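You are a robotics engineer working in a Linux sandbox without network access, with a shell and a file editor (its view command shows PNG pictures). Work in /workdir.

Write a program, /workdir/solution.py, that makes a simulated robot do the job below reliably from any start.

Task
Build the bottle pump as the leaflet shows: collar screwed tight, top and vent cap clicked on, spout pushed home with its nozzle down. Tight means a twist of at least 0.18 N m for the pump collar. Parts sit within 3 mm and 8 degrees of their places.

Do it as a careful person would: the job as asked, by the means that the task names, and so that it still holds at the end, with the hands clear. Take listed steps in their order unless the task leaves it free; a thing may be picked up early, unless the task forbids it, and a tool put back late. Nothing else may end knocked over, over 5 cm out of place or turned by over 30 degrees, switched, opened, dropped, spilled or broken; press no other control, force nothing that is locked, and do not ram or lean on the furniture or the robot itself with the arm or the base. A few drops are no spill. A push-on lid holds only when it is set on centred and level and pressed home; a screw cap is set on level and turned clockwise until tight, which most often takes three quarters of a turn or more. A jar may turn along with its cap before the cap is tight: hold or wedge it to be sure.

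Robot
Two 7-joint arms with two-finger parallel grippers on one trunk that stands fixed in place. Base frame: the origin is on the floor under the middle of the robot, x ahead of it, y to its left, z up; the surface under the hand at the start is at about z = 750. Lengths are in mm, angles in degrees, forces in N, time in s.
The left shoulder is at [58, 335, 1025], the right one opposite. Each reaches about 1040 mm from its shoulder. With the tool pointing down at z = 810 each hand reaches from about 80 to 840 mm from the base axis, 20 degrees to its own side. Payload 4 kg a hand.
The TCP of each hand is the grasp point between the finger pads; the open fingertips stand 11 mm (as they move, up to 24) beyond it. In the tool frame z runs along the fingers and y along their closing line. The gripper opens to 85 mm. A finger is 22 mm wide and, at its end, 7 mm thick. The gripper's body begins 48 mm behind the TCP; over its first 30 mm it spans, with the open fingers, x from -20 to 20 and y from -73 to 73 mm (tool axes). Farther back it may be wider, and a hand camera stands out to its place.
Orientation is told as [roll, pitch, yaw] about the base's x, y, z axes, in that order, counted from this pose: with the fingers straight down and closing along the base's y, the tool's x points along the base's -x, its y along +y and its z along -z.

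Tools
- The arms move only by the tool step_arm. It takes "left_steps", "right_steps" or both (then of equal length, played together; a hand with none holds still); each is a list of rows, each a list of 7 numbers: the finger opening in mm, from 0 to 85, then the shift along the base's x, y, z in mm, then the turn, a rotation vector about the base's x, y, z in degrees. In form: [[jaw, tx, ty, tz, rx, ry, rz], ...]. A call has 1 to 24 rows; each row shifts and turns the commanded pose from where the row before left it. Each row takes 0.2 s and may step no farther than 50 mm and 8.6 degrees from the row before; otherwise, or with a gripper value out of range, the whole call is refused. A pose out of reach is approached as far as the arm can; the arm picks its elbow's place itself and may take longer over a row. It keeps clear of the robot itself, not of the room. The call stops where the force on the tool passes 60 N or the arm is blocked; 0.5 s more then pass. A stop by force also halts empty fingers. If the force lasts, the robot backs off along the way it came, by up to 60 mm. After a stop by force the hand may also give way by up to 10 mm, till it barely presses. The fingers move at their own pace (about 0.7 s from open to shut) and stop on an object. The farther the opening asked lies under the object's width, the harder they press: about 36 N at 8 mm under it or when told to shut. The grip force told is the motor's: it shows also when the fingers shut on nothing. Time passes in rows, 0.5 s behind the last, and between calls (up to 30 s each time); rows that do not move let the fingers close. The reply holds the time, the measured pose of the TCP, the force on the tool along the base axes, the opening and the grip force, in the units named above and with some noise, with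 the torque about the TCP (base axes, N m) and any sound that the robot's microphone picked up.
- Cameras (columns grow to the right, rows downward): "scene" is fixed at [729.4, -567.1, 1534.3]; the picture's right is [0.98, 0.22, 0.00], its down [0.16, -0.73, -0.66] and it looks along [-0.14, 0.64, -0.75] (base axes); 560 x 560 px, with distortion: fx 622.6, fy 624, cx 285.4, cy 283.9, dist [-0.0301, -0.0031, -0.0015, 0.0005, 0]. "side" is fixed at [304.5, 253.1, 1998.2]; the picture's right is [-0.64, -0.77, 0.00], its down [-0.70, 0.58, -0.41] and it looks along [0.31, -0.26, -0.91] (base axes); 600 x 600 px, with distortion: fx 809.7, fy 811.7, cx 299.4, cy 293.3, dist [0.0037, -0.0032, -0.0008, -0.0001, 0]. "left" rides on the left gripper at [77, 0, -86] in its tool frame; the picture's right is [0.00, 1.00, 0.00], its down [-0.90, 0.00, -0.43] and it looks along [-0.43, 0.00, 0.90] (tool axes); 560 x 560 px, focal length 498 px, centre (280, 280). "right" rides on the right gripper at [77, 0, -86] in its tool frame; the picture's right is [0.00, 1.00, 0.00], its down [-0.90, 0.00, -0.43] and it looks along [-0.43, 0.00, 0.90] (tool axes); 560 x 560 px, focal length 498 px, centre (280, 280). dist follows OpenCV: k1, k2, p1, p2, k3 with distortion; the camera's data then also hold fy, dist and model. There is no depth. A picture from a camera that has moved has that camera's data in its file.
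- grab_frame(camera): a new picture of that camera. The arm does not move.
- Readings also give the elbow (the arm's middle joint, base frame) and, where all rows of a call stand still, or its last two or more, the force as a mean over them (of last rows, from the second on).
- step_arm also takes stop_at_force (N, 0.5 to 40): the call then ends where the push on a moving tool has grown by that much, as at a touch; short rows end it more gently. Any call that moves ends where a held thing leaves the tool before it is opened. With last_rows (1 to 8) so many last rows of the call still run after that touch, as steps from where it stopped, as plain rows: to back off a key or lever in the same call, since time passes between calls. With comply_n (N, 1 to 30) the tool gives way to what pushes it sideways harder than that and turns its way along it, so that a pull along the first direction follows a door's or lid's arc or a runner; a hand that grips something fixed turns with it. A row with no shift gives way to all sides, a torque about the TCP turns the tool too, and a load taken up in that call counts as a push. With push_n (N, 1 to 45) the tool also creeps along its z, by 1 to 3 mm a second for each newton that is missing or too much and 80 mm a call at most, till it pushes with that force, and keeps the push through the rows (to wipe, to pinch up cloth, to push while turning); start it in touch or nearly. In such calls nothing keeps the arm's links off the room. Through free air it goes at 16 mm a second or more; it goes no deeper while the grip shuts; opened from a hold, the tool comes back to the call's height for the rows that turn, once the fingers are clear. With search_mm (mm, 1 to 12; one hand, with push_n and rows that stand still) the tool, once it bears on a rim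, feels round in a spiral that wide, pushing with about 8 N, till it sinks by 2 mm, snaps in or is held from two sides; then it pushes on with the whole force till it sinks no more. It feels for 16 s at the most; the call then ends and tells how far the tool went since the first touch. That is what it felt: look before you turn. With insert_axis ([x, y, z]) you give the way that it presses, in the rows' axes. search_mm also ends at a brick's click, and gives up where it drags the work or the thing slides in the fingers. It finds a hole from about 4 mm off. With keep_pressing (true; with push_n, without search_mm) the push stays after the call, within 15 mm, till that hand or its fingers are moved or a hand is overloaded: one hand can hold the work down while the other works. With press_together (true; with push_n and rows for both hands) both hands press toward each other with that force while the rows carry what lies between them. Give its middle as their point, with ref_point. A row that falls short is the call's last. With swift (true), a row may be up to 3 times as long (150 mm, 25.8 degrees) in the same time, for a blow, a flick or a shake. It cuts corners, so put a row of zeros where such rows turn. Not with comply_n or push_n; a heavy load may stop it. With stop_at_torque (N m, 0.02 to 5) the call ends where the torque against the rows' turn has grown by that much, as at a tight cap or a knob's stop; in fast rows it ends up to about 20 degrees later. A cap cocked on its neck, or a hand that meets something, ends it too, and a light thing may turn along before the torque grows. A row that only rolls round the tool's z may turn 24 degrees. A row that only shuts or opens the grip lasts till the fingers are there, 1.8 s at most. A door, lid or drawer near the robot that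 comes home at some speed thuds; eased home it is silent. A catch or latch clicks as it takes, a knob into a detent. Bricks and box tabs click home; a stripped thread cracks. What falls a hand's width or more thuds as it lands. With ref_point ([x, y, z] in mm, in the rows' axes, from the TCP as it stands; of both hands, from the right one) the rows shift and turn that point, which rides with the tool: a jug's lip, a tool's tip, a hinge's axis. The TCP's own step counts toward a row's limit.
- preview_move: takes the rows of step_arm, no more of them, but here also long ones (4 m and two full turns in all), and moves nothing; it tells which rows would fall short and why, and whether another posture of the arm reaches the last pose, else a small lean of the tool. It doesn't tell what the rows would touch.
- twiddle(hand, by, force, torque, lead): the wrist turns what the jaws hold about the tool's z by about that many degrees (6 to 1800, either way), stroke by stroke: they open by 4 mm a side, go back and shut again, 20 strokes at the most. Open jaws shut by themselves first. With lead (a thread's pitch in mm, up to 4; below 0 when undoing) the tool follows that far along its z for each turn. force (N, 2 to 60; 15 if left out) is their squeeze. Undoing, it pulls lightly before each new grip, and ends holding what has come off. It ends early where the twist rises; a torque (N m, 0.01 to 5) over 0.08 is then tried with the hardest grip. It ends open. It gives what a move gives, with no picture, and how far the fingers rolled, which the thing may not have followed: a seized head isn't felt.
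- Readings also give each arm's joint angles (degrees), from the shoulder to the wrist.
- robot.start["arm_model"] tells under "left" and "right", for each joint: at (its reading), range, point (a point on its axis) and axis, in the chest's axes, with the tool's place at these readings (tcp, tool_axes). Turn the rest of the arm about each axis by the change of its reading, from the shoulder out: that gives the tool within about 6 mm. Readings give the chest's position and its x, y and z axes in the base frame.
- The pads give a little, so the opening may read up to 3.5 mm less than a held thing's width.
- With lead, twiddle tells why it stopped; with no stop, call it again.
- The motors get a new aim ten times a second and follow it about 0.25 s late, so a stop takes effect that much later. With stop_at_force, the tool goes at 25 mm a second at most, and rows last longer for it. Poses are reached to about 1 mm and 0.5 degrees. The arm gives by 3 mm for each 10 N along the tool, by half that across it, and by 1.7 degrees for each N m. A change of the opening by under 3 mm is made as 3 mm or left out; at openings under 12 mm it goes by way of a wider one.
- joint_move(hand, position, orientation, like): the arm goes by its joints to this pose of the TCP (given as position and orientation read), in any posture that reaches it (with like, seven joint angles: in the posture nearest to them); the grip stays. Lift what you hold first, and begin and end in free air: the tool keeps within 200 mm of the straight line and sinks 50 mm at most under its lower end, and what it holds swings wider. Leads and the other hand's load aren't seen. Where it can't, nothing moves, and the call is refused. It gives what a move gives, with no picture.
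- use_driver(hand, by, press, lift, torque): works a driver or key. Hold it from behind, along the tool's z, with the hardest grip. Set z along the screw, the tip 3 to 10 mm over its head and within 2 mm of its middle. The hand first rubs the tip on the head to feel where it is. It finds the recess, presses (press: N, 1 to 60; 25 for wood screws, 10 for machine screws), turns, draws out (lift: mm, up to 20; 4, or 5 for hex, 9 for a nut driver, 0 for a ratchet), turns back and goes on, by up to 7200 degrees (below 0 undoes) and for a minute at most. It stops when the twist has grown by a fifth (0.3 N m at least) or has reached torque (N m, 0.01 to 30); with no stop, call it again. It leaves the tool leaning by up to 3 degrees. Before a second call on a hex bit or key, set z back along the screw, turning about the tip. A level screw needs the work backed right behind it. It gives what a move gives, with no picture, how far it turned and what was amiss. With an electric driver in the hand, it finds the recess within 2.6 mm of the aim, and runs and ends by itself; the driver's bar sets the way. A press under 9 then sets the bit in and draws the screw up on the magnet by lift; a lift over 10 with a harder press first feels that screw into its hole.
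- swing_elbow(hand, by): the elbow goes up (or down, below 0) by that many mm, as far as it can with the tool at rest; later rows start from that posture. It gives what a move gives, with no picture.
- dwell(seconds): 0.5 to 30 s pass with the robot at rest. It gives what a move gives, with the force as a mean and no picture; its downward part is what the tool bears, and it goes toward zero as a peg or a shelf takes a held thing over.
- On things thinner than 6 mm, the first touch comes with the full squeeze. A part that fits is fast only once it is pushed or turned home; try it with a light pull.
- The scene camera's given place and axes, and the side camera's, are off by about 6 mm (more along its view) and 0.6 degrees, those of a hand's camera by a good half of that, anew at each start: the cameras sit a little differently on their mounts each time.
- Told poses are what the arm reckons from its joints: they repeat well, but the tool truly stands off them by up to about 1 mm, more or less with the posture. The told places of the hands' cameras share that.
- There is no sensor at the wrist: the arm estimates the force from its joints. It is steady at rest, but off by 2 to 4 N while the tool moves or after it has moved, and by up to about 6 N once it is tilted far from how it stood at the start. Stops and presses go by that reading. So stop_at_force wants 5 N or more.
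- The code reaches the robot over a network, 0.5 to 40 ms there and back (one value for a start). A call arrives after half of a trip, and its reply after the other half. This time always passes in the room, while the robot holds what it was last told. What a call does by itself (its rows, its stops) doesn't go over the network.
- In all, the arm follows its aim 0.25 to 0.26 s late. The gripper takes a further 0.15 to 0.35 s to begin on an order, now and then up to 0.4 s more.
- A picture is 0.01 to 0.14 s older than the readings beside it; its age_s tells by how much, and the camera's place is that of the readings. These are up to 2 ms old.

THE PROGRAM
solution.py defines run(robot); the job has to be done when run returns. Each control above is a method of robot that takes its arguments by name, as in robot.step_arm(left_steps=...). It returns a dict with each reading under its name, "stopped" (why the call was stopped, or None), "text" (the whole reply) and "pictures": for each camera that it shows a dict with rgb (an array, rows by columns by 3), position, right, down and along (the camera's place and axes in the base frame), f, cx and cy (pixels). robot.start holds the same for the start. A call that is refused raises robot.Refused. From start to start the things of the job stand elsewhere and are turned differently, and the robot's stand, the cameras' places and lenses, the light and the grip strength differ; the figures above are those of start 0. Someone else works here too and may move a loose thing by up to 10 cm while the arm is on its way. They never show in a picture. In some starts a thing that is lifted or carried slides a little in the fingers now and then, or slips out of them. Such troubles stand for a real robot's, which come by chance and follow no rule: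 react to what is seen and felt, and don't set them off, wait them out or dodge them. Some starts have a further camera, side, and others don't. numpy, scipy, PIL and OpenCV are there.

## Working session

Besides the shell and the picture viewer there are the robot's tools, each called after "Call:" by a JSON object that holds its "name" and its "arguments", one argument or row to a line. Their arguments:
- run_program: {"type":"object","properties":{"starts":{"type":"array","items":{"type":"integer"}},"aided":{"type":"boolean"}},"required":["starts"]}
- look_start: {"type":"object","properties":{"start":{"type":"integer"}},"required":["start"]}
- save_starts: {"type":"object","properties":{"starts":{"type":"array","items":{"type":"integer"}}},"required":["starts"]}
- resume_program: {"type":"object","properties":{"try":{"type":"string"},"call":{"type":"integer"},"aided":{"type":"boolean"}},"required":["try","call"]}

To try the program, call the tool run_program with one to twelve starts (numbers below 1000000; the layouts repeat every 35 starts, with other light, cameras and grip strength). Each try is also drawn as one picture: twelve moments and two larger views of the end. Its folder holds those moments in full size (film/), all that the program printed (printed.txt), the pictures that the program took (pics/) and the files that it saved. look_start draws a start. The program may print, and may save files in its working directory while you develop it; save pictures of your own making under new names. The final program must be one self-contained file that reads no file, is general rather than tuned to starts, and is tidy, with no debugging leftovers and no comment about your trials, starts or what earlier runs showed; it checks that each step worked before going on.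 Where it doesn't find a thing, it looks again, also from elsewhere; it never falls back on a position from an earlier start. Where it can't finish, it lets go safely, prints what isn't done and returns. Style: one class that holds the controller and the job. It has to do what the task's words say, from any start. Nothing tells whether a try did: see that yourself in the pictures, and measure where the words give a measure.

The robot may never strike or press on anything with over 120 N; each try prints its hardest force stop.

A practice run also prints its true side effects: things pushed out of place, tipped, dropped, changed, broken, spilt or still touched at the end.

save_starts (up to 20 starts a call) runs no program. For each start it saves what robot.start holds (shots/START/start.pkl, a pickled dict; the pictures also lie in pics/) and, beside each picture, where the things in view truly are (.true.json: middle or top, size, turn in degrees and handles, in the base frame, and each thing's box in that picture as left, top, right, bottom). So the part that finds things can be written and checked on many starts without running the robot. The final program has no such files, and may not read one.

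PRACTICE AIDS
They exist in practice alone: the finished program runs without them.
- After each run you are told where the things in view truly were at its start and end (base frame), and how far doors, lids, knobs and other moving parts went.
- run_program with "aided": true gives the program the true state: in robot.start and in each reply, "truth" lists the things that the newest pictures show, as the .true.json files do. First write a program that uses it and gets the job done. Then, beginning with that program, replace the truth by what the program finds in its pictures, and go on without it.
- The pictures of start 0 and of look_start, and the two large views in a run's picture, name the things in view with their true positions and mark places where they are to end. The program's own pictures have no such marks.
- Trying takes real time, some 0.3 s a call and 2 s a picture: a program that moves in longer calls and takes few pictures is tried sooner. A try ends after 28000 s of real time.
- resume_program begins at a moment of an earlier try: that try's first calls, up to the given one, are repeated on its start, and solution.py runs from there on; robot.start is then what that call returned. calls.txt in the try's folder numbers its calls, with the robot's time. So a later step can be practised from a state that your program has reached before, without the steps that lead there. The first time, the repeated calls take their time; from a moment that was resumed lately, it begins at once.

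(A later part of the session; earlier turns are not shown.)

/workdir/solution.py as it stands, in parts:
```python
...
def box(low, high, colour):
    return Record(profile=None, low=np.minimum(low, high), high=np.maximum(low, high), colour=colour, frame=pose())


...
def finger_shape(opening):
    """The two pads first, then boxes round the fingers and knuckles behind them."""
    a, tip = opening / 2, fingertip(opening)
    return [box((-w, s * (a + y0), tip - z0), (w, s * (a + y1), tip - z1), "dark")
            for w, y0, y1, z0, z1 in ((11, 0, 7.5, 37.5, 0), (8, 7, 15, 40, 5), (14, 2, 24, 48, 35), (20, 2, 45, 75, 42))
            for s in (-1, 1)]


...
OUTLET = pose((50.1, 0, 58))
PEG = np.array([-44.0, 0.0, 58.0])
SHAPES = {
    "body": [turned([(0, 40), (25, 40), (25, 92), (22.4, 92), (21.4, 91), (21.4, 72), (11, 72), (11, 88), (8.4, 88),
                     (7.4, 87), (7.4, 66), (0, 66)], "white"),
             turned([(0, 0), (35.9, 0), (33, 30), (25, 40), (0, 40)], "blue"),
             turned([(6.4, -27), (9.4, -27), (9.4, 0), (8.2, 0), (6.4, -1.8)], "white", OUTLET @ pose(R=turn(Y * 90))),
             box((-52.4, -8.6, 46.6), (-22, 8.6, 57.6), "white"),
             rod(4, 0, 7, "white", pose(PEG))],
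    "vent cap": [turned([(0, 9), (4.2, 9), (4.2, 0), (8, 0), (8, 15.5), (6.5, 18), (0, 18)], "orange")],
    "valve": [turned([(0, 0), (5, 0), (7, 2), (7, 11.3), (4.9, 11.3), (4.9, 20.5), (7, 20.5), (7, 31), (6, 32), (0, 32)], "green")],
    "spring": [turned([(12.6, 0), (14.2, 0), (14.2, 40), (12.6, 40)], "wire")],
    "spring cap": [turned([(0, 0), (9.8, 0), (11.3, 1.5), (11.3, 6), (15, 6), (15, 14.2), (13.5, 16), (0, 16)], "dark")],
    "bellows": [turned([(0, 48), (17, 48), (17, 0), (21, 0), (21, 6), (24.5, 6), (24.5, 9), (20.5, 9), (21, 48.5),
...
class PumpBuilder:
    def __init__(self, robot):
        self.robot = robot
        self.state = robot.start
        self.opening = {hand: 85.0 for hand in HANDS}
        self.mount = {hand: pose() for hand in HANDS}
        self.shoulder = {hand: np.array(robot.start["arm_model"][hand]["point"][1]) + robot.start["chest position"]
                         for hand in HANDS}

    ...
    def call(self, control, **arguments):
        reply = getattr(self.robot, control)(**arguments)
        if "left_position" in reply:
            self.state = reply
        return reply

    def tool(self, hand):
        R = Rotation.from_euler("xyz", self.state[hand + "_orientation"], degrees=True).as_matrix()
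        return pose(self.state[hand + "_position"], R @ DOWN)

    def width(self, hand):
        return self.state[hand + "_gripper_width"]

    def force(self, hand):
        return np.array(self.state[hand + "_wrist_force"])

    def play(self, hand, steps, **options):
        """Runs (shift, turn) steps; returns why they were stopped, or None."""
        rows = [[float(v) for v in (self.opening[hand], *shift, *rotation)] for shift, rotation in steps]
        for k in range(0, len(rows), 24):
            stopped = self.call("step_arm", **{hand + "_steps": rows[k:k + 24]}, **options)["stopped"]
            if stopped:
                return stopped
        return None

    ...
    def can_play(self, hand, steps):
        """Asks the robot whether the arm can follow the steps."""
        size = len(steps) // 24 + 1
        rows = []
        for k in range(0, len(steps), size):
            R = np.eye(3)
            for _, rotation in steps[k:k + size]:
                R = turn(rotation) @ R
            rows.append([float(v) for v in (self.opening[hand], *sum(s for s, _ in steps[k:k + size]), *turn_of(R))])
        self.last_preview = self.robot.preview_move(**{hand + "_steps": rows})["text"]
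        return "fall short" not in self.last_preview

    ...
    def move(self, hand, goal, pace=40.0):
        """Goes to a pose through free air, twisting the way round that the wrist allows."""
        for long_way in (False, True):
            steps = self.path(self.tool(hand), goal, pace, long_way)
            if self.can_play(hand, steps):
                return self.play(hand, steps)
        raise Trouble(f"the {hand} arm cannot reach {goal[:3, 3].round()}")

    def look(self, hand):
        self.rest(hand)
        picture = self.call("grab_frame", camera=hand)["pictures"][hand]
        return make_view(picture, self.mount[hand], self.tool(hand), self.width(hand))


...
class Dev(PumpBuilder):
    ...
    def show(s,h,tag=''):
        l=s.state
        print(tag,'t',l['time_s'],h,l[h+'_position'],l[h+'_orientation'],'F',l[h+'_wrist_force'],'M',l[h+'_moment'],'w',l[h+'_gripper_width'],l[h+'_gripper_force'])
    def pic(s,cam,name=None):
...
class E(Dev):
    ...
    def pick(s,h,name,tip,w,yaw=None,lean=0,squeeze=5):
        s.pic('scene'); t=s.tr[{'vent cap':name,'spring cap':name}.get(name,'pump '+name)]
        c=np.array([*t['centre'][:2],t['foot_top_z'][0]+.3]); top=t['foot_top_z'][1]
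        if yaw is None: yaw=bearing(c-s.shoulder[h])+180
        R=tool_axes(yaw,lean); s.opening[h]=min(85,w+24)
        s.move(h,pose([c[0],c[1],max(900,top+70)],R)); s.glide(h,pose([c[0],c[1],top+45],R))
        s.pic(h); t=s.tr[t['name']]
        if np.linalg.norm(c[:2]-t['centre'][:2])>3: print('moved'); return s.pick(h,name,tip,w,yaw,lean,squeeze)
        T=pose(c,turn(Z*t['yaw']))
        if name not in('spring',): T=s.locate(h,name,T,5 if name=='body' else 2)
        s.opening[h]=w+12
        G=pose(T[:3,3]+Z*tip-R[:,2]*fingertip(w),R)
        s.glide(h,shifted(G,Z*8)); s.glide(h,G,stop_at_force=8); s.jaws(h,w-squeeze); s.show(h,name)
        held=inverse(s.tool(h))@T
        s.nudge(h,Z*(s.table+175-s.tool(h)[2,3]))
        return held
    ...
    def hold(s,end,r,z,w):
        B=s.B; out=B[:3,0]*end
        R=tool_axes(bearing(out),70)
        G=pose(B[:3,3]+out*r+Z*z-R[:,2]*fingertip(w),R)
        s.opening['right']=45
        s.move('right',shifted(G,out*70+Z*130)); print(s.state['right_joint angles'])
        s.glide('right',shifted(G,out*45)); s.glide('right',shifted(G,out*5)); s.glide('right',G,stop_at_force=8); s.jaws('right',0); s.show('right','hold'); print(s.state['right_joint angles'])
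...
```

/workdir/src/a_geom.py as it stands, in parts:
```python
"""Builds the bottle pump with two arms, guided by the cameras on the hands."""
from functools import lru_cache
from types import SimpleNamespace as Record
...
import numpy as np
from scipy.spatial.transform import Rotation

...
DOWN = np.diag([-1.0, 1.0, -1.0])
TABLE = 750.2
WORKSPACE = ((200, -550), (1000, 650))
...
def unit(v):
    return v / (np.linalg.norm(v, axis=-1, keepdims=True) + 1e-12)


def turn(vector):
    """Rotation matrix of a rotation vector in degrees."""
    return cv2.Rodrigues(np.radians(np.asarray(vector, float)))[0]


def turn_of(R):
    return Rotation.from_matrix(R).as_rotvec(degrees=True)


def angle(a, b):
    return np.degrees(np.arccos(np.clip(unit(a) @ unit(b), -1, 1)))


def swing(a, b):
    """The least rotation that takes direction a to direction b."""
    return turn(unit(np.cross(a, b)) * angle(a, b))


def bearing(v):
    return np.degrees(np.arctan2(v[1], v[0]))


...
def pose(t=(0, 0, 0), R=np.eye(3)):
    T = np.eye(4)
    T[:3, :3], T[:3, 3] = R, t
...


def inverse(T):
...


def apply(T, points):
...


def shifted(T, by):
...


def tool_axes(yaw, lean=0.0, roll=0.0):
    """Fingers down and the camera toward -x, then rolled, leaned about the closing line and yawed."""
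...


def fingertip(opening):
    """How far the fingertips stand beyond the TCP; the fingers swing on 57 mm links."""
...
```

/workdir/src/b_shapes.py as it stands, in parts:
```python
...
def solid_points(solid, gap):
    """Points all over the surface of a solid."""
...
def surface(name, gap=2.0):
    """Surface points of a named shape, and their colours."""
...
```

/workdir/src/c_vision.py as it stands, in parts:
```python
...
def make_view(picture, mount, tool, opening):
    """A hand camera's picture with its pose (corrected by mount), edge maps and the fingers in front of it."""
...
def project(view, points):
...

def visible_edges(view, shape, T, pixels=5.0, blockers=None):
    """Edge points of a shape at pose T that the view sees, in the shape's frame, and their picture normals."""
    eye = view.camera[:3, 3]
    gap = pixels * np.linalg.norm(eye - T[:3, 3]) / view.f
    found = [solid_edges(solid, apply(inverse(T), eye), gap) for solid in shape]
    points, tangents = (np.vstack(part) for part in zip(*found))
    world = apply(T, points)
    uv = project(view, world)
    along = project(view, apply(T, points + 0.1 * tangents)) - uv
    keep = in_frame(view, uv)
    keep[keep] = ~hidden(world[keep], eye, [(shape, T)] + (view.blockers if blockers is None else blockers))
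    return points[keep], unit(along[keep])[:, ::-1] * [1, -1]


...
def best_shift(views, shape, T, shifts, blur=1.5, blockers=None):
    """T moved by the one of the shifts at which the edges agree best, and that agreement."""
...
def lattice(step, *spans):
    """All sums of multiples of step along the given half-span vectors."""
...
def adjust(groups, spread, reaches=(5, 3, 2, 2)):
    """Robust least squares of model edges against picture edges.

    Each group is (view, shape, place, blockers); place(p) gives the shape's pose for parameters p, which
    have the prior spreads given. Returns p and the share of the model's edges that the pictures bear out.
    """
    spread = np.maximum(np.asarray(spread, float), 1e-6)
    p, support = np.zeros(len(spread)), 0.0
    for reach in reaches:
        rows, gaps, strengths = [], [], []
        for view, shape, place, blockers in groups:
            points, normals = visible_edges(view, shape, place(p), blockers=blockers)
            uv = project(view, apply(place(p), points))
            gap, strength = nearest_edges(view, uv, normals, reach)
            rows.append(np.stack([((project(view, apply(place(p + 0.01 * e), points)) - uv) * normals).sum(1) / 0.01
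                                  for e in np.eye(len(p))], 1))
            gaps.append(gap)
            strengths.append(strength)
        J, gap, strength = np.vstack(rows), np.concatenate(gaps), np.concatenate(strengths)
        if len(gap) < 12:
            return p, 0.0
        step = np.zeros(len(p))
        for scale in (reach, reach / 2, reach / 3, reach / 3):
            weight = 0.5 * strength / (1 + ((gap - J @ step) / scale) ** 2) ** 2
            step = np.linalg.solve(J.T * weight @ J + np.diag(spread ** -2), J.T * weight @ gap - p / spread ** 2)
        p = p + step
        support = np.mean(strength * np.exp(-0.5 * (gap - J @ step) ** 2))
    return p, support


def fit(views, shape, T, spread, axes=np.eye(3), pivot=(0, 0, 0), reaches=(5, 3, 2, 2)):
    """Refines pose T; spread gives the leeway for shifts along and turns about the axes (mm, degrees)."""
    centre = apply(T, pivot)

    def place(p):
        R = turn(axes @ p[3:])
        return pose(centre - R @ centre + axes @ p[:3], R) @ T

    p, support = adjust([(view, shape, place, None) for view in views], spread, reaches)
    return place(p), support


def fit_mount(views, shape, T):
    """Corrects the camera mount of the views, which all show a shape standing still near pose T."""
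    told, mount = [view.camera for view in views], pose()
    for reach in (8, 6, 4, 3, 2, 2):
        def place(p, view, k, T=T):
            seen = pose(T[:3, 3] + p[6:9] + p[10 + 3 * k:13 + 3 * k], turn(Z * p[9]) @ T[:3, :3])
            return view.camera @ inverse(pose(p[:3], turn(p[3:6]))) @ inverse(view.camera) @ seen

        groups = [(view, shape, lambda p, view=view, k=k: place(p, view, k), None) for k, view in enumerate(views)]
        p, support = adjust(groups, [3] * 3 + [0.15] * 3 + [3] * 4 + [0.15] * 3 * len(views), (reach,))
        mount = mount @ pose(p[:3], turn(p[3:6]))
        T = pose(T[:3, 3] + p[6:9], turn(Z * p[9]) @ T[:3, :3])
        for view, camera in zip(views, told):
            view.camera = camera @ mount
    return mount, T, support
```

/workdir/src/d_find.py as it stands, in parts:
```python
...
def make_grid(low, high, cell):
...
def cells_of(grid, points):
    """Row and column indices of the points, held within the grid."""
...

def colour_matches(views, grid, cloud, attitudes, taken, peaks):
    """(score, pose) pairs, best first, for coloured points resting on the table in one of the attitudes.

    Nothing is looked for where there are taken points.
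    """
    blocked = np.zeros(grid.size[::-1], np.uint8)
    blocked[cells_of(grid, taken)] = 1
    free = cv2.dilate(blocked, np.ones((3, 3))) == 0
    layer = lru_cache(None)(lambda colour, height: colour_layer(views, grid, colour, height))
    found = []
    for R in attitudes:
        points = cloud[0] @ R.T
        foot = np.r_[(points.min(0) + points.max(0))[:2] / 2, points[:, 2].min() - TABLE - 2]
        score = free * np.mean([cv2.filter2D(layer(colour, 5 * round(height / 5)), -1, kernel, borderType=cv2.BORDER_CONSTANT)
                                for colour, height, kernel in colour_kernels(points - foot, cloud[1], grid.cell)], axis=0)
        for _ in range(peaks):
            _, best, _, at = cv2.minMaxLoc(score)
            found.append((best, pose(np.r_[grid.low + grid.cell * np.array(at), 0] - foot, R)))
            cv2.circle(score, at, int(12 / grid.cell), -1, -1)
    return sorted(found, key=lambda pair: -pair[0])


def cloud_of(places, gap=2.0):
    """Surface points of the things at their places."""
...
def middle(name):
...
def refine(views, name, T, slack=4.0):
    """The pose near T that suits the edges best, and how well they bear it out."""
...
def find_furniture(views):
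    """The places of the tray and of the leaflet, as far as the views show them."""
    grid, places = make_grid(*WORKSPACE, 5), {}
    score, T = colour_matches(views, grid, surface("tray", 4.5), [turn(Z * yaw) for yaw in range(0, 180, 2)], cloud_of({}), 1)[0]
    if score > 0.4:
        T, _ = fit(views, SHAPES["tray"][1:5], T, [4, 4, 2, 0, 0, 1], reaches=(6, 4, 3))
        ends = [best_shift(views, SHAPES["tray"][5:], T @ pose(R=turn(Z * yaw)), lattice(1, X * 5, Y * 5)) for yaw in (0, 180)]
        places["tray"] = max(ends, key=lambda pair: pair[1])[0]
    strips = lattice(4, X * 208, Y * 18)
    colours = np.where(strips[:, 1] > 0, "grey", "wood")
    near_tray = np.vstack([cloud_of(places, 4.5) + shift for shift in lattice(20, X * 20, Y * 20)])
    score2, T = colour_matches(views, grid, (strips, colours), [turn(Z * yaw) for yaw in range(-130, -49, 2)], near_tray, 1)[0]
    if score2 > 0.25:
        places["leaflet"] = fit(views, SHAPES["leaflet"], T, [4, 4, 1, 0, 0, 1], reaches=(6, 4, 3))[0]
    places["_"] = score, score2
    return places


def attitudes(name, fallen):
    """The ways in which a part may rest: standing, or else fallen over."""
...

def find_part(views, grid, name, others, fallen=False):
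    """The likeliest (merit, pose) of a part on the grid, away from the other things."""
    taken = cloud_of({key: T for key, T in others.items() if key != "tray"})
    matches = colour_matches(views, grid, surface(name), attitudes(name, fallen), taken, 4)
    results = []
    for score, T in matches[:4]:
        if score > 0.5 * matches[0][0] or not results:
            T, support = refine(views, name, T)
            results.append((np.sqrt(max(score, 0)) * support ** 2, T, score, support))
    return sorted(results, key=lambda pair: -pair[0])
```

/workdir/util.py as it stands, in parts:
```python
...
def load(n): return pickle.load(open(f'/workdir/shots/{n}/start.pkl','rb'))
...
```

```bash
cd /workdir; python3 - <<'E'
s=open('src/d_find.py').read()
s=s.replace('''def colour_matches(views, grid, cloud, attitudes, taken, peaks):
    """(score, pose) pairs, best first, for coloured points resting on the table in one of the attitudes.
''','''def colour_matches(views, grid, cloud, attitudes, taken, peaks, floor=TABLE + 2):
    """(score, pose) pairs, best first, for coloured points resting on the floor in one of the attitudes.
''')
s=s.replace("foot = np.r_[(points.min(0) + points.max(0))[:2] / 2, points[:, 2].min() - TABLE - 2]","foot = np.r_[points[:, :2].mean(0), points[:, 2].min() - floor]")
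s=s.replace('''    score2, T = colour''','''    score, T = colour''').replace("if score2 > 0.25","if score > 0.25").replace('''    places["_"] = score, score2
''','')
i=s.index('def find_part')
s=s[:i]+'''def find_part(views, grid, name, ways, others, floor=TABLE + 2):
    """The likeliest (merit, pose) of a part that rests on the grid in one of these ways, away from the others."""
    taken = cloud_of({key: T for key, T in others.items() if key not in ("tray", name)})
    matches = colour_matches(views, grid, surface(name), ways, taken, 4, floor)
    results = []
    for score, T in matches[:4]:
        if score > 0.5 * matches[0][0] or not results:
            T, support = refine(views, name, T)
            results.append((np.sqrt(max(score, 0)) * support ** 2, T))
    return max(results, key=lambda pair: pair[0])


def find_again(views, name, T, others):
    """(merit, pose) of a part that is expected to rest as at T."""
    points = apply(T, surface(name)[0])
    grid = make_grid(points.min(0)[:2] - 25, points.max(0)[:2] + 25, 2)
    return find_part(views, grid, name, [T[:3, :3]], others, points[:, 2].min())


# ------------------------------------------------------------------ planning

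WRIST, REACH = 310, 720
HAND_BOXES = [box(low, high, "dark") for low, high in (((-20, -45, -80), (20, 45, -48)), ((-45, -45, -310), (45, 45, -80)),
                                                       ((58, -22, -108), (96, 22, -68)), ((0, -45, -190), (96, 45, -140)),
                                                       ((-70, -35, -140), (0, 35, -110)))]


def part(width, tips, seat=(0, 0, 0), press=6, clicks=False, slack=1.5):
    """width: between the pads; tips: of the fingers above its foot; seat: of its foot on the body, met within slack."""
    return Record(width=width, tips=tips, seat=np.array(seat, float), press=press, clicks=clicks, slack=slack)


PARTS = {
    "body": part(50, 74),
    "top": part(52, 4, (0, 0, 133.4), press=20, clicks=True, slack=2.5),
    "collar": part(58, 5, (0, 0, 90)),
    "bellows": part(42, 25, (0, 0, 84)),
    "valve": part(14, 22, (0, 0, 78)),
    "vent cap": part(16, 3, PEG, press=15, clicks=True),
    "spout": part(12, 0),
    "spring cap": part(30, 7.5, (0, 0, 112)),
    "spring": part(28.4, 26, (0, 0, 78)),
}
SCREWED, PITCH = 81, 3
PLUG = 25


@lru_cache(None)
def hand_points(opening):
    return np.vstack([solid_points(solid, 15) for solid in finger_shape(opening) + HAND_BOXES])


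def clearance(tool, opening, points):
    """The least gap between the hand and the points or the table."""
    q = apply(inverse(tool), points)
    gaps = [np.linalg.norm(np.maximum(np.maximum(b.low - q, q - b.high), 0), axis=1).min(initial=99)
            for b in finger_shape(opening) + HAND_BOXES]
    return min(*gaps, apply(tool, hand_points(opening))[:, 2].min() - TABLE)


def grip_pose(tips, R, width):
    """The tool's pose with the middle of the fingertips at a point."""
    return pose(tips - R[:, 2] * fingertip(width), R)


def camera_pose(target, R, distance):
    """The tool's pose with its camera facing a point."""
    return pose(target - R @ (np.array([77, 0, -86]) + distance * np.array([-0.43, 0, 0.903])), R)


def standing_grasps(name, T):
    """(cost, tool pose) of grasps from above, along the part's axis or leaning from it."""
    spec, axis = PARTS[name], T[:3, 2]
    for lean in (0, 8, -8, 16, -16, 24, -24, 32, 40):
        for extra in (0, 4):
            height = max(spec.tips, 2.5 + 11 * abs(np.sin(np.radians(lean)))) + extra
            for yaw in range(0, 360, 15):
                R = swing(Z, axis) @ tool_axes(yaw, lean)
                yield abs(lean) / 8 + (lean < 0) / 2 + extra / 2, grip_pose(T[:3, 3] + axis * height, R, spec.width)


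def spout_grasps(T):
    """Grasps across the tube; those with the camera over the nozzle end can put it in directly."""
    along = T[:3, 0]
    level = swing(unit(along * [1, 1, 0]), along)
    for flip in (0, 180):
        for lean in (0, -10, 10, -20, 20, -30, 30):
            for roll in (0, 8, -8, 16, -16, 28, -28):
                R = level @ tool_axes(bearing(along) + 180 + flip, lean, roll)
                for x in (58, 50, 68):
                    for depth in (7, 4, 1):
                        cost = flip / 20 + 6 * (lean > 0) + abs(lean) / 8 + abs(roll) / 10 + abs(x - 58) / 10 + (7 - depth) / 3
                        yield cost, grip_pose(apply(T, (x, 0, 0)) + R[:, 2] * depth, R, PARTS["spout"].width)


def between(start, goal, pace=40.0, long_way=False):
    """Poses along the straight line; the tool swings to its new direction while it twists about it."""
    A, B = start[:3, :3], goal[:3, :3]
    tilt = turn_of(swing(A[:, 2], B[:, 2]))
    twist = turn_of((turn(tilt) @ A).T @ B)[2]
    twist -= long_way * 360 * np.sign(twist)
    shift = goal[:3, 3] - start[:3, 3]
    n = int(max(np.linalg.norm(shift) / pace, (np.linalg.norm(tilt) + abs(twist)) / min(8.0, pace))) + 1
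    return [pose(start[:3, 3] + shift * k, turn(tilt * k) @ A @ turn(Z * twist * k)) for k in np.linspace(0, 1, n + 1)]


def steps_through(poses, pace=40.0):
    """(shift, turn) steps that lead through the poses."""
    fine = poses[:1] + [T for a, b in zip(poses, poses[1:]) if not np.allclose(a, b) for T in between(a, b, pace)[1:]]
    return [(b[:3, 3] - a[:3, 3], turn_of(b[:3, :3] @ a[:3, :3].T)) for a, b in zip(fine, fine[1:])]


def arched(poses, carried, obstacles, margin=18):
    """The poses raised, in one arch, till the carried points pass over the obstacles."""
    grid = make_grid(*WORKSPACE, 6)
    heights = np.full(grid.size[::-1], TABLE, np.float32)
    np.maximum.at(heights, cells_of(grid, obstacles), obstacles[:, 2])
    heights = cv2.dilate(heights, np.ones((7, 7)))
    clouds = [apply(T, carried) for T in poses]
    lifts = np.array([max((heights[cells_of(grid, c)] + margin - c[:, 2]).max(), 0) for c in clouds])
    for _ in range(len(lifts) ** 2):
        lifts[1:-1] = np.maximum(lifts[1:-1], (lifts[:-2] + lifts[2:]) / 2)
    return [shifted(T, Z * lift) for T, lift in zip(poses, lifts)]


'''
open('src/d_find.py','w').write(s)

s=open('src/c_vision.py').read()
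i=s.index('def fit_mount')
s=s[:i]+'''def fit_mount(views, shape, T):
    """The correction of the camera's mount, the shape's pose and the support, from views of it standing near T."""
    told, mark = [view.camera for view in views], Z * 70
    seen = [project(view, apply(best_shift([view], shape, T, lattice(1, X * 14, Y * 14))[0], mark)) for view in views]

    def misfit(p):
        gaps = [project(view, apply(T, mark) + np.r_[p[3:], 0] - view.camera[:3, :3] @ p[:3]) - uv for view, uv in zip(views, seen)]
        return np.r_[np.concatenate(gaps) / 2, p / 5]

    p = least_squares(misfit, np.zeros(5), loss="soft_l1").x
    mount, T = pose(p[:3]), shifted(T, np.r_[p[3:], 0])
    for reach in (7, 5, 4, 3, 2, 2):
        def place(p, view, k):
            shown = pose(T[:3, 3] + p[6:9] + p[10 + 3 * k:13 + 3 * k], turn(Z * p[9]) @ T[:3, :3])
            return view.camera @ inverse(pose(p[:3], turn(p[3:6]))) @ inverse(view.camera) @ shown

        for view, camera in zip(views, told):
            view.camera = camera @ mount
        groups = [(view, shape, partial(place, view=view, k=k), None) for k, view in enumerate(views)]
        p, support = adjust(groups, [3] * 3 + [0.15] * 3 + [3, 3, 0, 3] + [0.15] * 3 * len(views), (reach,))
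        mount = mount @ pose(p[:3], turn(p[3:6]))
        T = pose(T[:3, 3] + p[6:9], turn(Z * p[9]) @ T[:3, :3])
    return mount, T, support


'''
s=s.replace("def fit(views, shape, T, spread, axes=np.eye(3), pivot=(0, 0, 0), reaches=(5, 3, 2, 2)):","def fit(views, shape, T, spread, axes=np.eye(3), pivot=(0, 0, 0), reaches=(5, 3, 2, 2), blockers=None):")
s=s.replace("adjust([(view, shape, place, None) for view in views], spread, reaches)","adjust([(view, shape, place, blockers) for view in views], spread, reaches)")
s=s.replace("[(shape, T)] + (view.blockers if blockers is None else blockers))","[(shape, T)] + view.blockers + list(blockers))").replace("blockers=None","blockers=()").replace("k=k), None)","k=k), ())")
open('src/c_vision.py','w').write(s)
s=open('src/a_geom.py').read()
s=s.replace("from functools import lru_cache","from functools import lru_cache, partial").replace("from scipy.spatial","from scipy.optimize import least_squares\nfrom scipy.spatial")
open('src/a_geom.py','w').write(s)
E
cat > src/e_ctrl.py <<'E'
# ------------------------------------------------------------ controller, job

HANDS = ("left", "right")
SIDE = {"left": 1, "right": -1}
OTHER = {"left": "right", "right": "left"}
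TOWARD_RIGHT, TOWARD_LEFT = -95, 85
FOUND = 0.12


class PumpBuilder:
    """A step that goes wrong raises RuntimeError; persist() then takes stock and tries it again."""

    def __init__(self, robot):
        self.robot = robot
        self.state = robot.start
        self.shoulder = {hand: np.array(robot.start["arm_model"][hand]["point"][1]) + robot.start["chest position"]
                         for hand in HANDS}
        self.opening = {hand: 85.0 for hand in HANDS}
        self.mount = {hand: pose() for hand in HANDS}
        self.places = {}        # things on the table, in the base frame
        self.fitted = {}        # parts on the pump, in the body's frame
        self.load = None        # the part being carried: its hand, name and pose in the tool's frame
        self.steadying = False  # whether the right hand holds the pump
        self.heard = ""
        self.survey_views = []

    # ---- readings and plain moves

    def call(self, control, **arguments):
        self.state = getattr(self.robot, control)(**arguments)
        self.heard += str(self.state.get("heard", ""))
        return self.state["stopped"]

    def tool(self, hand):
        R = Rotation.from_euler("xyz", self.state[hand + "_orientation"], degrees=True).as_matrix()
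        return pose(self.state[hand + "_position"], R @ DOWN)

    def width(self, hand):
        return self.state[hand + "_gripper_width"]

    def force(self, hand):
        return np.array(self.state[hand + "_wrist_force"])

    def play(self, hand, steps, **options):
        """Runs (shift, turn) steps; returns why they were stopped, or None."""
        rows = [[float(v) for v in (self.opening[hand], *shift, *rotation)] for shift, rotation in steps]
        stopped = None
        while rows and not stopped:
            stopped, rows = self.call("step_arm", **{hand + "_steps": rows[:24]}, **options), rows[24:]
        if self.load and self.width(self.load.hand) < PARTS[self.load.name].width - 4.5:
            lost, self.load = self.load, None
            self.places[lost.name] = self.tool(lost.hand) @ lost.pose
            raise RuntimeError(f"the {lost.name} has left the fingers")
        return stopped

    def rest(self, hand, rows=1):
        self.play(hand, [(np.zeros(3), np.zeros(3))] * rows)

    def jaws(self, hand, opening):
        self.opening[hand] = float(np.clip(opening, 0, 85))
        self.rest(hand)

    def glide(self, hand, goal, pace=40.0, **options):
        return self.play(hand, steps_through([self.tool(hand), goal], pace), **options)

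    def nudge(self, hand, shift, pace=40.0, **options):
        n = int(np.linalg.norm(shift) / pace) + 1
        return self.play(hand, [(np.asarray(shift, float) / n, np.zeros(3))] * n, **options)

    def settle(self, hand, goal, within=0.4):
        for _ in range(4):
            miss = inverse(self.tool(hand)) @ goal
            if np.linalg.norm(miss[:3, 3]) < within and np.linalg.norm(turn_of(miss[:3, :3])) < 0.5:
                break
            self.glide(hand, goal)

    def can_play(self, hand, steps):
        """Asks the robot whether the arm can follow the steps."""
        size = len(steps) // 24 + 1
        rows = []
        for k in range(0, len(steps), size):
            R = np.eye(3)
            for _, rotation in steps[k:k + size]:
                R = turn(rotation) @ R
            rows.append([float(v) for v in (self.opening[hand], *sum(s for s, _ in steps[k:k + size]), *turn_of(R))])
        return not rows or "fall short" not in self.robot.preview_move(**{hand + "_steps": rows})["text"]

    # ---- moves among the things

    def things(self):
        return {**self.places, **{name: self.places["body"] @ T for name, T in self.fitted.items()}}

    def route(self, hand, *goals):
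        """Steps over everything to the first goal, if the arm can follow them and go on to the other goals."""
        carried, start = hand_points(self.opening[hand]), self.tool(hand)
        if self.load and self.load.hand == hand:
            carried = np.vstack([carried, apply(self.load.pose, surface(self.load.name, 6)[0])])
        obstacles = cloud_of(self.things(), 4.0)
        for long_way in (False, True):
            steps = steps_through([start, *arched(between(start, goals[0], 30, long_way), carried, obstacles), goals[0]])
            if self.can_play(hand, steps + steps_through(list(goals))):
                return steps
        return None

    def travel(self, hand, goal):
        steps = self.route(hand, goal)
        if steps is None:
            raise RuntimeError(f"the {hand} arm cannot reach {goal[:3, 3].round()}")
        stopped = self.play(hand, steps)
        if stopped:
            raise RuntimeError(f"the {hand} arm was stopped on its way: {stopped}")

    def park(self, hand):
        goal = pose((350, 380 * SIDE[hand], 1000), tool_axes(180))
        if np.linalg.norm(self.tool(hand)[:3, 3] - goal[:3, 3]) > 10:
            self.opening[hand] = 85.0
            self.travel(hand, goal)

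    def make_room(self, hand):
        """Takes the other arm out of the way."""
        if hand == "right":
            self.unsteady()
        if not self.steadying:
            self.park(OTHER[hand])

    def choose(self, options, opening, wanted=5.0, least=0.8):
        """The (cost, hand, tool pose) option that best combines a low cost, an easy posture and room for the hand."""
        rated = []
        for cost, hand, T in options:
            arm = T[:3, 3] - WRIST * T[:3, 2] - self.shoulder[hand]
            easy = swing(-Z, T[:3, 2]) @ tool_axes(bearing(T[:3, 3] - self.shoulder[hand]) + 180)
            twist = abs(turn_of(easy.T @ T[:3, :3])[2])
            if max(np.linalg.norm(arm), np.linalg.norm(arm + 110 * Z)) < REACH and twist < 150:
                rated.append((cost + (twist / 100) ** 2, hand, T))
        points, best = cloud_of(self.things(), 3.0), []
        for cost, hand, T in sorted(rated, key=lambda option: option[0]):
            if len(best) >= 5 and cost > best[4][0]:
                break
            gap = clearance(T, opening, points[np.abs(points - T[:3, 3]).max(1) < 230])
            if gap > least:
                best = sorted(best + [(cost + 1.2 * max(wanted - gap, 0), hand, T, gap)], key=lambda option: option[0])
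        for cost, hand, T, gap in best[:5]:
            self.make_room(hand)
            if self.route(hand, T @ pose(-50 * Z), T) is not None:
                note("choose", hand, "cost %.1f gap %.1f yaw %.0f tilt %.0f" % (cost, gap, bearing(-T[:3, 0]), angle(T[:3, 2], -Z)))
                return hand, T
        return None, None

    # ---- looking

    def look(self, hand):
        self.rest(hand)
        self.call("grab_frame", camera=hand)
        view = make_view(self.state["pictures"][hand], self.mount[hand], self.tool(hand), self.width(hand))
        if self.load and self.load.hand == hand:
            view.load = [(SHAPES[self.load.name], view.tool @ self.load.pose)]
        return view

    def view_from_above(self, hand, x, y, height, ahead=0.0):
        """Looks down from over (x, y), or from nearer if that is out of reach, at a point that far ahead of it."""
        for back in range(0, 500, 40):
            eye = np.array([x, y, TABLE + height]) - back * unit((np.array([x, y, 0]) - self.shoulder[hand]) * [1, 1, 0])
            sight = np.array([x + ahead, y, TABLE]) - eye
            goal = camera_pose(eye, swing(-Z, sight) @ tool_axes(180 - 90 * SIDE[hand], 25.5), 0)
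            if np.linalg.norm(goal[:3, 3] - WRIST * goal[:3, 2] - self.shoulder[hand]) < REACH:
                break
        self.opening[hand] = 85.0
        self.travel(hand, goal)
        return self.look(hand)

    def survey(self):
        """Looks over the table and notes the furniture and the parts."""
        self.make_room("left")
        self.survey_views = [self.view_from_above("left", 620, y, 450, ahead)
                             for y, ahead in ((420, -20), (290, 70), (160, -20), (30, 70), (-100, 0))]
        self.places.update(find_furniture(self.survey_views))
        for name in PARTS:
            merit, T = find_part(self.survey_views, make_grid(*WORKSPACE, 2.5), name, attitudes(name, False), self.places)
            note("survey", name, merit, T=T)
            if merit > FOUND:
                self.places[name] = T
        if "body" not in self.places:
            self.search("body")

    def search(self, name):
        """Finds a part again: around its last place, then all over the table and from both sides."""
        last = self.places.pop(name, None)
        rounds = [("left", [(x, y, 430) for x in (400, 680) for y in (420, 220, 20)][k:k + 3]) for k in (3, 0)]
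        rounds += [("right", [(x, y, 430) for y in (20, -180, -380)]) for x in (680, 400)]
        if last is not None:
            x, y = apply(last, middle(name))[:2]
            rounds.insert(0, ("left" if y > -60 else "right", [(x, y + 50, 380), (x, y - 50, 380)]))
        for hand, stations in rounds:
            self.unsteady()
            self.make_room(hand)
            views = [self.view_from_above(hand, *station) for station in stations]
            spots = np.array(stations)[:, :2]
            grid = make_grid(spots.min(0) - 260, spots.max(0) + 260, 2.5)
            merit, T = find_part(views, grid, name, attitudes(name, False), self.things())
            note("search", name, merit, T=T)
            if merit > FOUND:
                self.places[name] = T
                return
        raise RuntimeError(f"the {name} is nowhere to be seen")

    def pump_shape(self):
        shape = list(SHAPES["body"])
        for name, T in self.fitted.items():
            shape += [Record(**{**vars(solid), "frame": T @ solid.frame}) for solid in SHAPES[name] if name != "spring"]
        return shape

    def locate_pump(self, view, blockers=()):
        shape = self.pump_shape()
        T, _ = best_shift([view], shape, self.places["body"], lattice(0.8, X * 6, Y * 6), blockers=blockers)
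        T, support = fit([view], shape, T, [3, 3, 0, 0, 0, 4], blockers=blockers)
        note("pump", "body", support, T=T)
        if support < 0.35:
            raise RuntimeError("the pump is not where it stood")
        self.places["body"] = T

    def locate_load(self, view):
        """Finds how the part sits in the fingers."""
        name, axes = self.load.name, view.tool[:3, :3]
        T, _ = best_shift([view], SHAPES[name], view.tool @ self.load.pose, lattice(0.5, axes[:, 0] * 2.5, axes[:, 1] * 1.5))
        tips = apply(inverse(T), apply(view.tool, Z * fingertip(PARTS[name].width)))
        T, support = fit([view], SHAPES[name], T, [2, 1, 0.5, 1.5, 2, 1.5], axes, tips)
        note("load", name, support, (inverse(view.tool) @ T - self.load.pose)[:3, 3].round(1), T=T)
        self.load.pose = inverse(view.tool) @ T

    def calibrate(self, hand):
        """Learns how the hand's camera sits from four views of the body."""
        self.make_room(hand)
        self.opening[hand] = 85.0
        body, views = self.places["body"], []
        for yaw, lean, distance in ((90, 0, 190), (180, 25, 260), (240, -25, 200), (270, 0, 190)):
            R = tool_axes(bearing(body[:3, 3] - self.shoulder[hand]) + yaw, lean)
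            self.travel(hand, camera_pose(body[:3, 3] + Z * 80, R, distance))
            views.append(self.look(hand))
        mount, body, support = fit_mount(views, SHAPES["body"], body)
        note("mount", "body", support, mount[:3, 3].round(1), turn_of(mount[:3, :3]).round(2), T=body)
        if support < 0.45:
            raise RuntimeError("the body did not stand still for the camera")
        self.mount[hand], self.places["body"] = self.mount[hand] @ mount, body
        if hand == "left":
            for view in self.survey_views:
                view.camera = view.camera @ mount
            self.places.update(find_furniture(self.survey_views))
            for name in set(PARTS) & set(self.places) - {"body"}:
                self.places[name] = refine(self.survey_views, name, self.places[name], 8)[0]

    # ---- picking and laying down

    def plan_grasp(self, name, hands):
        T = self.places[name]
        grasps = spout_grasps(T) if name == "spout" else standing_grasps(name, T)
        toll = 8 if name in ("spout", "vent cap") else 0.5
        hand, goal = self.choose([(cost + toll * (hand == "right"), hand, G) for cost, G in grasps for hand in hands],
                                 PARTS[name].width + 11)
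        if hand is None:
            self.search(name)
            raise RuntimeError(f"there is no way to take hold of the {name}")
        return hand, goal

    def inspect(self, hand, name, goal):
        """Two close looks on the way to a grasp; tells whether the part is still there."""
        rise = (apply(self.places[name], surface(name)[0])[:, 2].max() - goal[2, 3] + 36) / -goal[2, 2]
        aside = 50 * np.sign((self.shoulder[hand] - goal[:3, 3]) @ goal[:3, 1])
        self.opening[hand], views = 85.0, []
        for offset in ((0, aside, -rise - 55), (0, 0, -rise)):
            self.travel(hand, goal @ pose(offset))
            views.append(self.look(hand))
            merit, T = find_again(views[-1:], name, self.places[name], self.places if name == "body" else self.things())
            note("inspect", name, merit, T=T)
            if merit < FOUND:
                return False
            moved = np.linalg.norm(apply(T, middle(name)) - apply(self.places[name], middle(name)))
            self.places[name] = T
        self.places[name], support = refine(views, name, T, 1.5)
        note("both", name, support, T=self.places[name])
        return moved < 6

    def pick(self, name):
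        """Takes a part with the hand that suits it."""
        for _ in range(4):
            if name not in self.places:
                self.search(name)
            hand, goal = self.plan_grasp(name, HANDS)
            if self.inspect(hand, name, goal):
                break
            self.search(name)
        else:
            raise RuntimeError(f"the {name} does not stay where it is seen")
        hand, goal = self.plan_grasp(name, [hand])
        spec, T = PARTS[name], self.places[name]
        over = goal @ pose(-Z * (apply(T, surface(name)[0])[:, 2].max() - goal[2, 3] + 30) / -goal[2, 2])
        self.opening[hand] = spec.width + 11
        self.travel(hand, over)
        self.settle(hand, over, 0.7)
        self.glide(hand, goal, 5, stop_at_force=8)
        short = (goal[:3, 3] - self.tool(hand)[:3, 3]) @ goal[:3, 2]
        if short < 2.5:
            self.jaws(hand, spec.width - 8)
        note("grip", name, self.width(hand), self.state[hand + "_gripper_force"], "short %.1f" % short)
        if short >= 2.5 or abs(self.width(hand) - spec.width) > 3:
            self.let_go(hand)
            raise RuntimeError(f"the fingers missed the {name}")
        self.load = Record(hand=hand, name=name, pose=inverse(self.tool(hand)) @ T)
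        self.load.pose[1, 3] -= apply(self.load.pose, apply(inverse(T), apply(goal, Z * fingertip(spec.width))))[1]
        if name == "body":
            self.carried_along, self.fitted = self.fitted, {}
        del self.places[name]
        return hand

    def let_go(self, hand, back=45):
        self.load = None
        self.jaws(hand, self.width(hand) + 11)
        self.nudge(hand, -self.tool(hand)[:3, 2] * back)

    def free_spots(self, centres, radius):
        """Those of the centres that have that much free table around them, else the freest."""
        points = cloud_of(self.things(), 4.0)[:, :2]
        rooms = [np.linalg.norm(points - centre, axis=1).min(initial=radius) for centre in centres]
        return [centre for centre, room in zip(centres, rooms) if room >= max(rooms)]

    def lay_down(self, spots, ways):
        """Sets the carried part on the table at one of the spots, in one of the (cost, attitude) ways."""
        hand, name, held = self.load.hand, self.load.name, self.load.pose
        options = []
        for cost, R in ways:
            points = surface(name)[0] @ R.T
            centre = np.zeros(2) if name == "body" else points[:, :2].mean(0)
            options += [(cost, hand, pose(np.r_[spot - centre, TABLE - points[:, 2].min()], R) @ inverse(held)) for spot in spots]
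        _, goal = self.choose(options, PARTS[name].width + 11, least=0)
        if goal is None:
            raise RuntimeError(f"there is no place to set the {name} down")
        self.travel(hand, shifted(goal, Z * 20))
        self.nudge(hand, -Z * 28, 3, stop_at_force=6)
        T = self.tool(hand) @ held
        note("laid", name, (self.tool(hand) - goal)[2, 3].round(1))
        self.places[name] = shifted(T, Z * (TABLE - apply(T, surface(name)[0])[:, 2].min()))
        if name == "body":
            self.places[name] = pose(np.r_[T[:2, 3], TABLE], turn(Z * bearing(T[:3, 0])))
            self.fitted = self.carried_along
        self.let_go(hand)

    def lay_near_pump(self):
        """Puts the carried part where the left hand can take it in comfort."""
        name, R = self.load.name, (self.tool(self.load.hand) @ self.load.pose)[:3, :3]
        spots = self.free_spots([np.array([x, y]) for y in (150, 200, 250, -130) for x in (400, 350, 300)], 85)[:3]
        if name == "spout":
            R = swing(R[:, 0], X) @ R
            ways = [(abs(yaw + 135) / 45, turn(Z * yaw) @ R) for yaw in (-180, -135, -90, -45, 0, 45, 135)]
        else:
            ways = [(0, turn(Z * yaw) @ swing(R[:, 2], Z) @ R) for yaw in range(0, 360, 30)]
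        self.lay_down(spots, ways)

    # ---- the steadying hand

    def steady(self, end):
        """The right hand holds the body by its outlet (end 1) or by the shelf opposite (end -1)."""
        if self.steadying:
            return
        body = self.places["body"]
        out = body[:3, 0] * end
        goal = grip_pose(body[:3, 3] + out * 33 + Z * (55 if end > 0 else 50), tool_axes(bearing(out), 70), 18)
        self.opening["right"] = 45.0
        self.travel("right", shifted(goal, out * 50))
        self.steadying = True
        self.glide("right", goal, 5, stop_at_force=8)
        self.jaws("right", 0)
        note("steady", self.width("right"), self.state["right_joint angles"])
        if not 13 < self.width("right") < 23:
            self.unsteady()
            raise RuntimeError("the right hand missed the pump")

    def unsteady(self):
        if self.steadying:
            self.jaws("right", 45)
            self.steadying = False
            self.nudge("right", -self.tool("right")[:3, 2] * 60)
            self.park("right")

    # ---- the steps of the job

    def stand_body(self, heading):
        """Stands the body on the free table between the arms, its outlet toward the heading."""
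        self.pick("body")
        spots = self.free_spots([np.array([x, y]) for y in (0, -30, 30) for x in (400, 380, 360, 340)], 75)
        self.lay_down(spots[:1], [(0, turn(Z * heading))])

    def over_seat(self, rise):
        """The tool pose, near the present one, that holds the carried part upright this far over its seat."""
        R, held = self.tool(self.load.hand)[:3, :3], self.load.pose
        R = swing(R @ held[:3, 2], Z) @ R
        return pose(apply(self.places["body"], PARTS[self.load.name].seat) + Z * rise - R @ held[:3, 3], R)

    def fetch(self, name):
        """Takes a part so that it can go onto the pump; returns the hand and its pose with the part in place."""
        for _ in range(3):
            hand = self.load.hand if self.load else self.pick(name)
            body, held = self.places["body"], self.load.pose
            if name == "spout":
                homes = [body @ OUTLET @ pose(-PLUG * X, turn(X * roll)) @ inverse(held) for roll in range(0, 360, 5)]
                options = [(angle(T[:3, 2], -Z) / 5, hand, T) for T in homes if held[0, 0] > 0]
            else:
                seats = [body @ pose(PARTS[name].seat, turn(Z * yaw)) @ inverse(held) for yaw in range(0, 360, 10)]
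                options = [((name == "vent cap") * angle(T[:3, 0], body[:3, 0]) / 20, hand, T) for T in seats]
            if hand == "left" or name not in ("spout", "vent cap"):
                _, goal = self.choose(options, PARTS[name].width + 8, wanted=3)
                if goal is not None:
                    return hand, goal
            self.lay_near_pump()
        raise RuntimeError(f"the {name} cannot be held the right way")

    def aim(self, hand):
        """Looks at the carried part and at the pump beside it."""
        view = self.look(hand)
        self.locate_load(view)
        self.locate_pump(view, [(SHAPES[self.load.name], view.tool @ self.load.pose)])

    def put_on(self, name):
        """Lowers a round part onto its seat until it bears."""
        spec = PARTS[name]
        hand, goal = self.fetch(name)
        top = cloud_of({key: T for key, T in self.things().items() if key == "body" or key in self.fitted})[:, 2].max()
        rise = top - TABLE - spec.seat[2] + 6
        aside = -unit(goal[:3, 0] * [1, 1, 0]) * (24 + 0.6 * spec.width) - (self.places["body"][:3, :3] @ spec.seat) * [1, 1, 0]
        lookout = shifted(goal, aside + Z * (rise + 18))
        for attempt in range(7):
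            self.travel(hand, lookout)
            self.aim(hand)
            if name == "vent cap" and not self.steadying:
                self.steady(1)
                self.aim(hand)
            offset = turn(Z * 137 * attempt) @ X * 0.4 * np.sqrt(attempt)
            self.glide(hand, shifted(self.over_seat(rise + 12), offset))
            if name == "vent cap":
                rise = 12
            self.settle(hand, shifted(self.over_seat(rise), offset))
            self.heard = ""
            self.nudge(hand, -Z * (rise + 4 + spec.press / 2), 3, stop_at_force=spec.press)
            gap = (self.tool(hand) @ self.load.pose)[2, 3] - TABLE - spec.seat[2]
            note("down", name, "gap %.1f" % gap, self.heard, self.force(hand))
            if gap < spec.slack and (not spec.clicks or self.heard):
                break
            self.nudge(hand, Z * (rise - gap))
        else:
            raise RuntimeError(f"the {name} does not go down onto its seat")
        seated = inverse(self.places["body"]) @ self.tool(hand) @ self.load.pose
        self.fitted[name] = pose(spec.seat, turn(Z * bearing(seated[:3, 0])))
        self.let_go(hand, 55)
        self.check_seat(hand, name)

    def check_seat(self, hand, name):
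        self.jaws(hand, 85)
        view, seat = self.look(hand), self.fitted[name]
        self.locate_pump(view)
        body = self.places["body"]
        others = [(SHAPES[key], body @ T) for key, T in {**self.fitted, "body": pose()}.items() if key != name]
        T, _ = best_shift([view], SHAPES[name], body @ seat, lattice(0.7, X * 2, Y * 2, Z * 8), blockers=others)
        T, support = fit([view], SHAPES[name], T, [2, 2, 2, 3, 3, 5], pivot=middle(name), blockers=others)
        note("seat", name, support, (inverse(body @ seat) @ T)[:3, 3].round(1), round(angle(T[:3, 2], Z)), T=T)

    def twists(self):
        """The twist about the pump's axis that the two hands feel, as a mean."""
        self.rest("left", 5)
        felt = [self.state[hand + "_moment"][2] + np.cross(self.tool(hand)[:3, 3] - self.places["body"][:3, 3], self.force(hand))[2] / 1000
                for hand in HANDS]
        return np.array(felt)

    def screw_collar(self):
        """Turns the collar down stroke by stroke until both hands feel that it is tight."""
        spec, hand = PARTS["collar"], "left"
        self.make_room(hand)
        self.opening[hand] = 85.0
        first = bearing(self.places["body"][:3, 0]) + 205

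        def grip(height, yaw):
            return grip_pose(self.places["body"][:3, 3] + Z * (height + 6), tool_axes(yaw), spec.width)

        self.travel(hand, grip(165, first))
        self.locate_pump(self.look(hand))
        self.steady(-1)
        self.locate_pump(self.look(hand))
        self.opening[hand] = spec.width + 11
        for stroke in range(18):
            height = self.fitted["collar"][2, 3]
            self.glide(hand, grip(height, first), **({} if stroke else {"stop_at_force": 10}))
            self.settle(hand, grip(height, first))
            slack = self.twists()
            self.jaws(hand, spec.width - 8)
            if abs(self.width(hand) - spec.width) > 3:
                self.let_go(hand, 70)
                raise RuntimeError("the fingers missed the collar")
            turned = 0
            while turned < 115:
                sink = -Z * PITCH * 5 / 360 * (height > SCREWED)
                stopped = self.play(hand, [(sink, -Z * 5)] * round((120 - turned) / 5), stop_at_torque=0.6)
                if stopped:
                    self.play(hand, [(np.zeros(3), -Z * 2)] * 3)
                felt = (self.twists() - slack) * [1, -1]
                turned = (first - bearing(-self.tool(hand)[:3, 0]) + 30) % 360 - 30
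                note("stroke", stroke, round(turned), bool(stopped), felt.round(2), "h %.1f" % height, truth="collar")
                if felt.min() > 0.25 and felt.mean() > 0.35 and height < SCREWED + 4:
                    self.fitted["collar"][2, 3] = SCREWED
                    self.let_go(hand, 85)
                    return
            self.fitted["collar"][2, 3] = max(height - PITCH * turned / 360, SCREWED)
            self.jaws(hand, spec.width + 11)
        self.nudge(hand, Z * 85)
        raise RuntimeError("the collar does not get tight")

    def outlet(self):
        return self.places["body"] @ OUTLET

    def plug_in_spout(self):
        """Slides the spout most of the way into the outlet, whichever way its nozzle points."""
        hand, home = self.fetch("spout")

        def holding(depth):
            held, mouth = self.load.pose, self.outlet()
            R = swing(home[:3, :3] @ held[:3, 0], mouth[:3, 0]) @ home[:3, :3]
            return pose(apply(mouth, -depth * X) - R @ held[:3, 3], R)

        self.travel(hand, holding(-30))
        self.aim(hand)
        self.steady(-1)
        for attempt in range(7):
            self.glide(hand, holding(-12))
            self.aim(hand)
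            mouth = self.outlet()
            offset = mouth[:3, :3] @ turn(X * 137 * attempt) @ Z * 0.8 * np.sqrt(attempt)
            self.settle(hand, shifted(holding(-4), offset))
            self.nudge(hand, -mouth[:3, 0] * 22, 3, stop_at_force=12)
            T = inverse(mouth) @ self.tool(hand) @ self.load.pose
            note("plug", T[:3, 3].round(1), self.force(hand))
            if T[0, 3] < -14:
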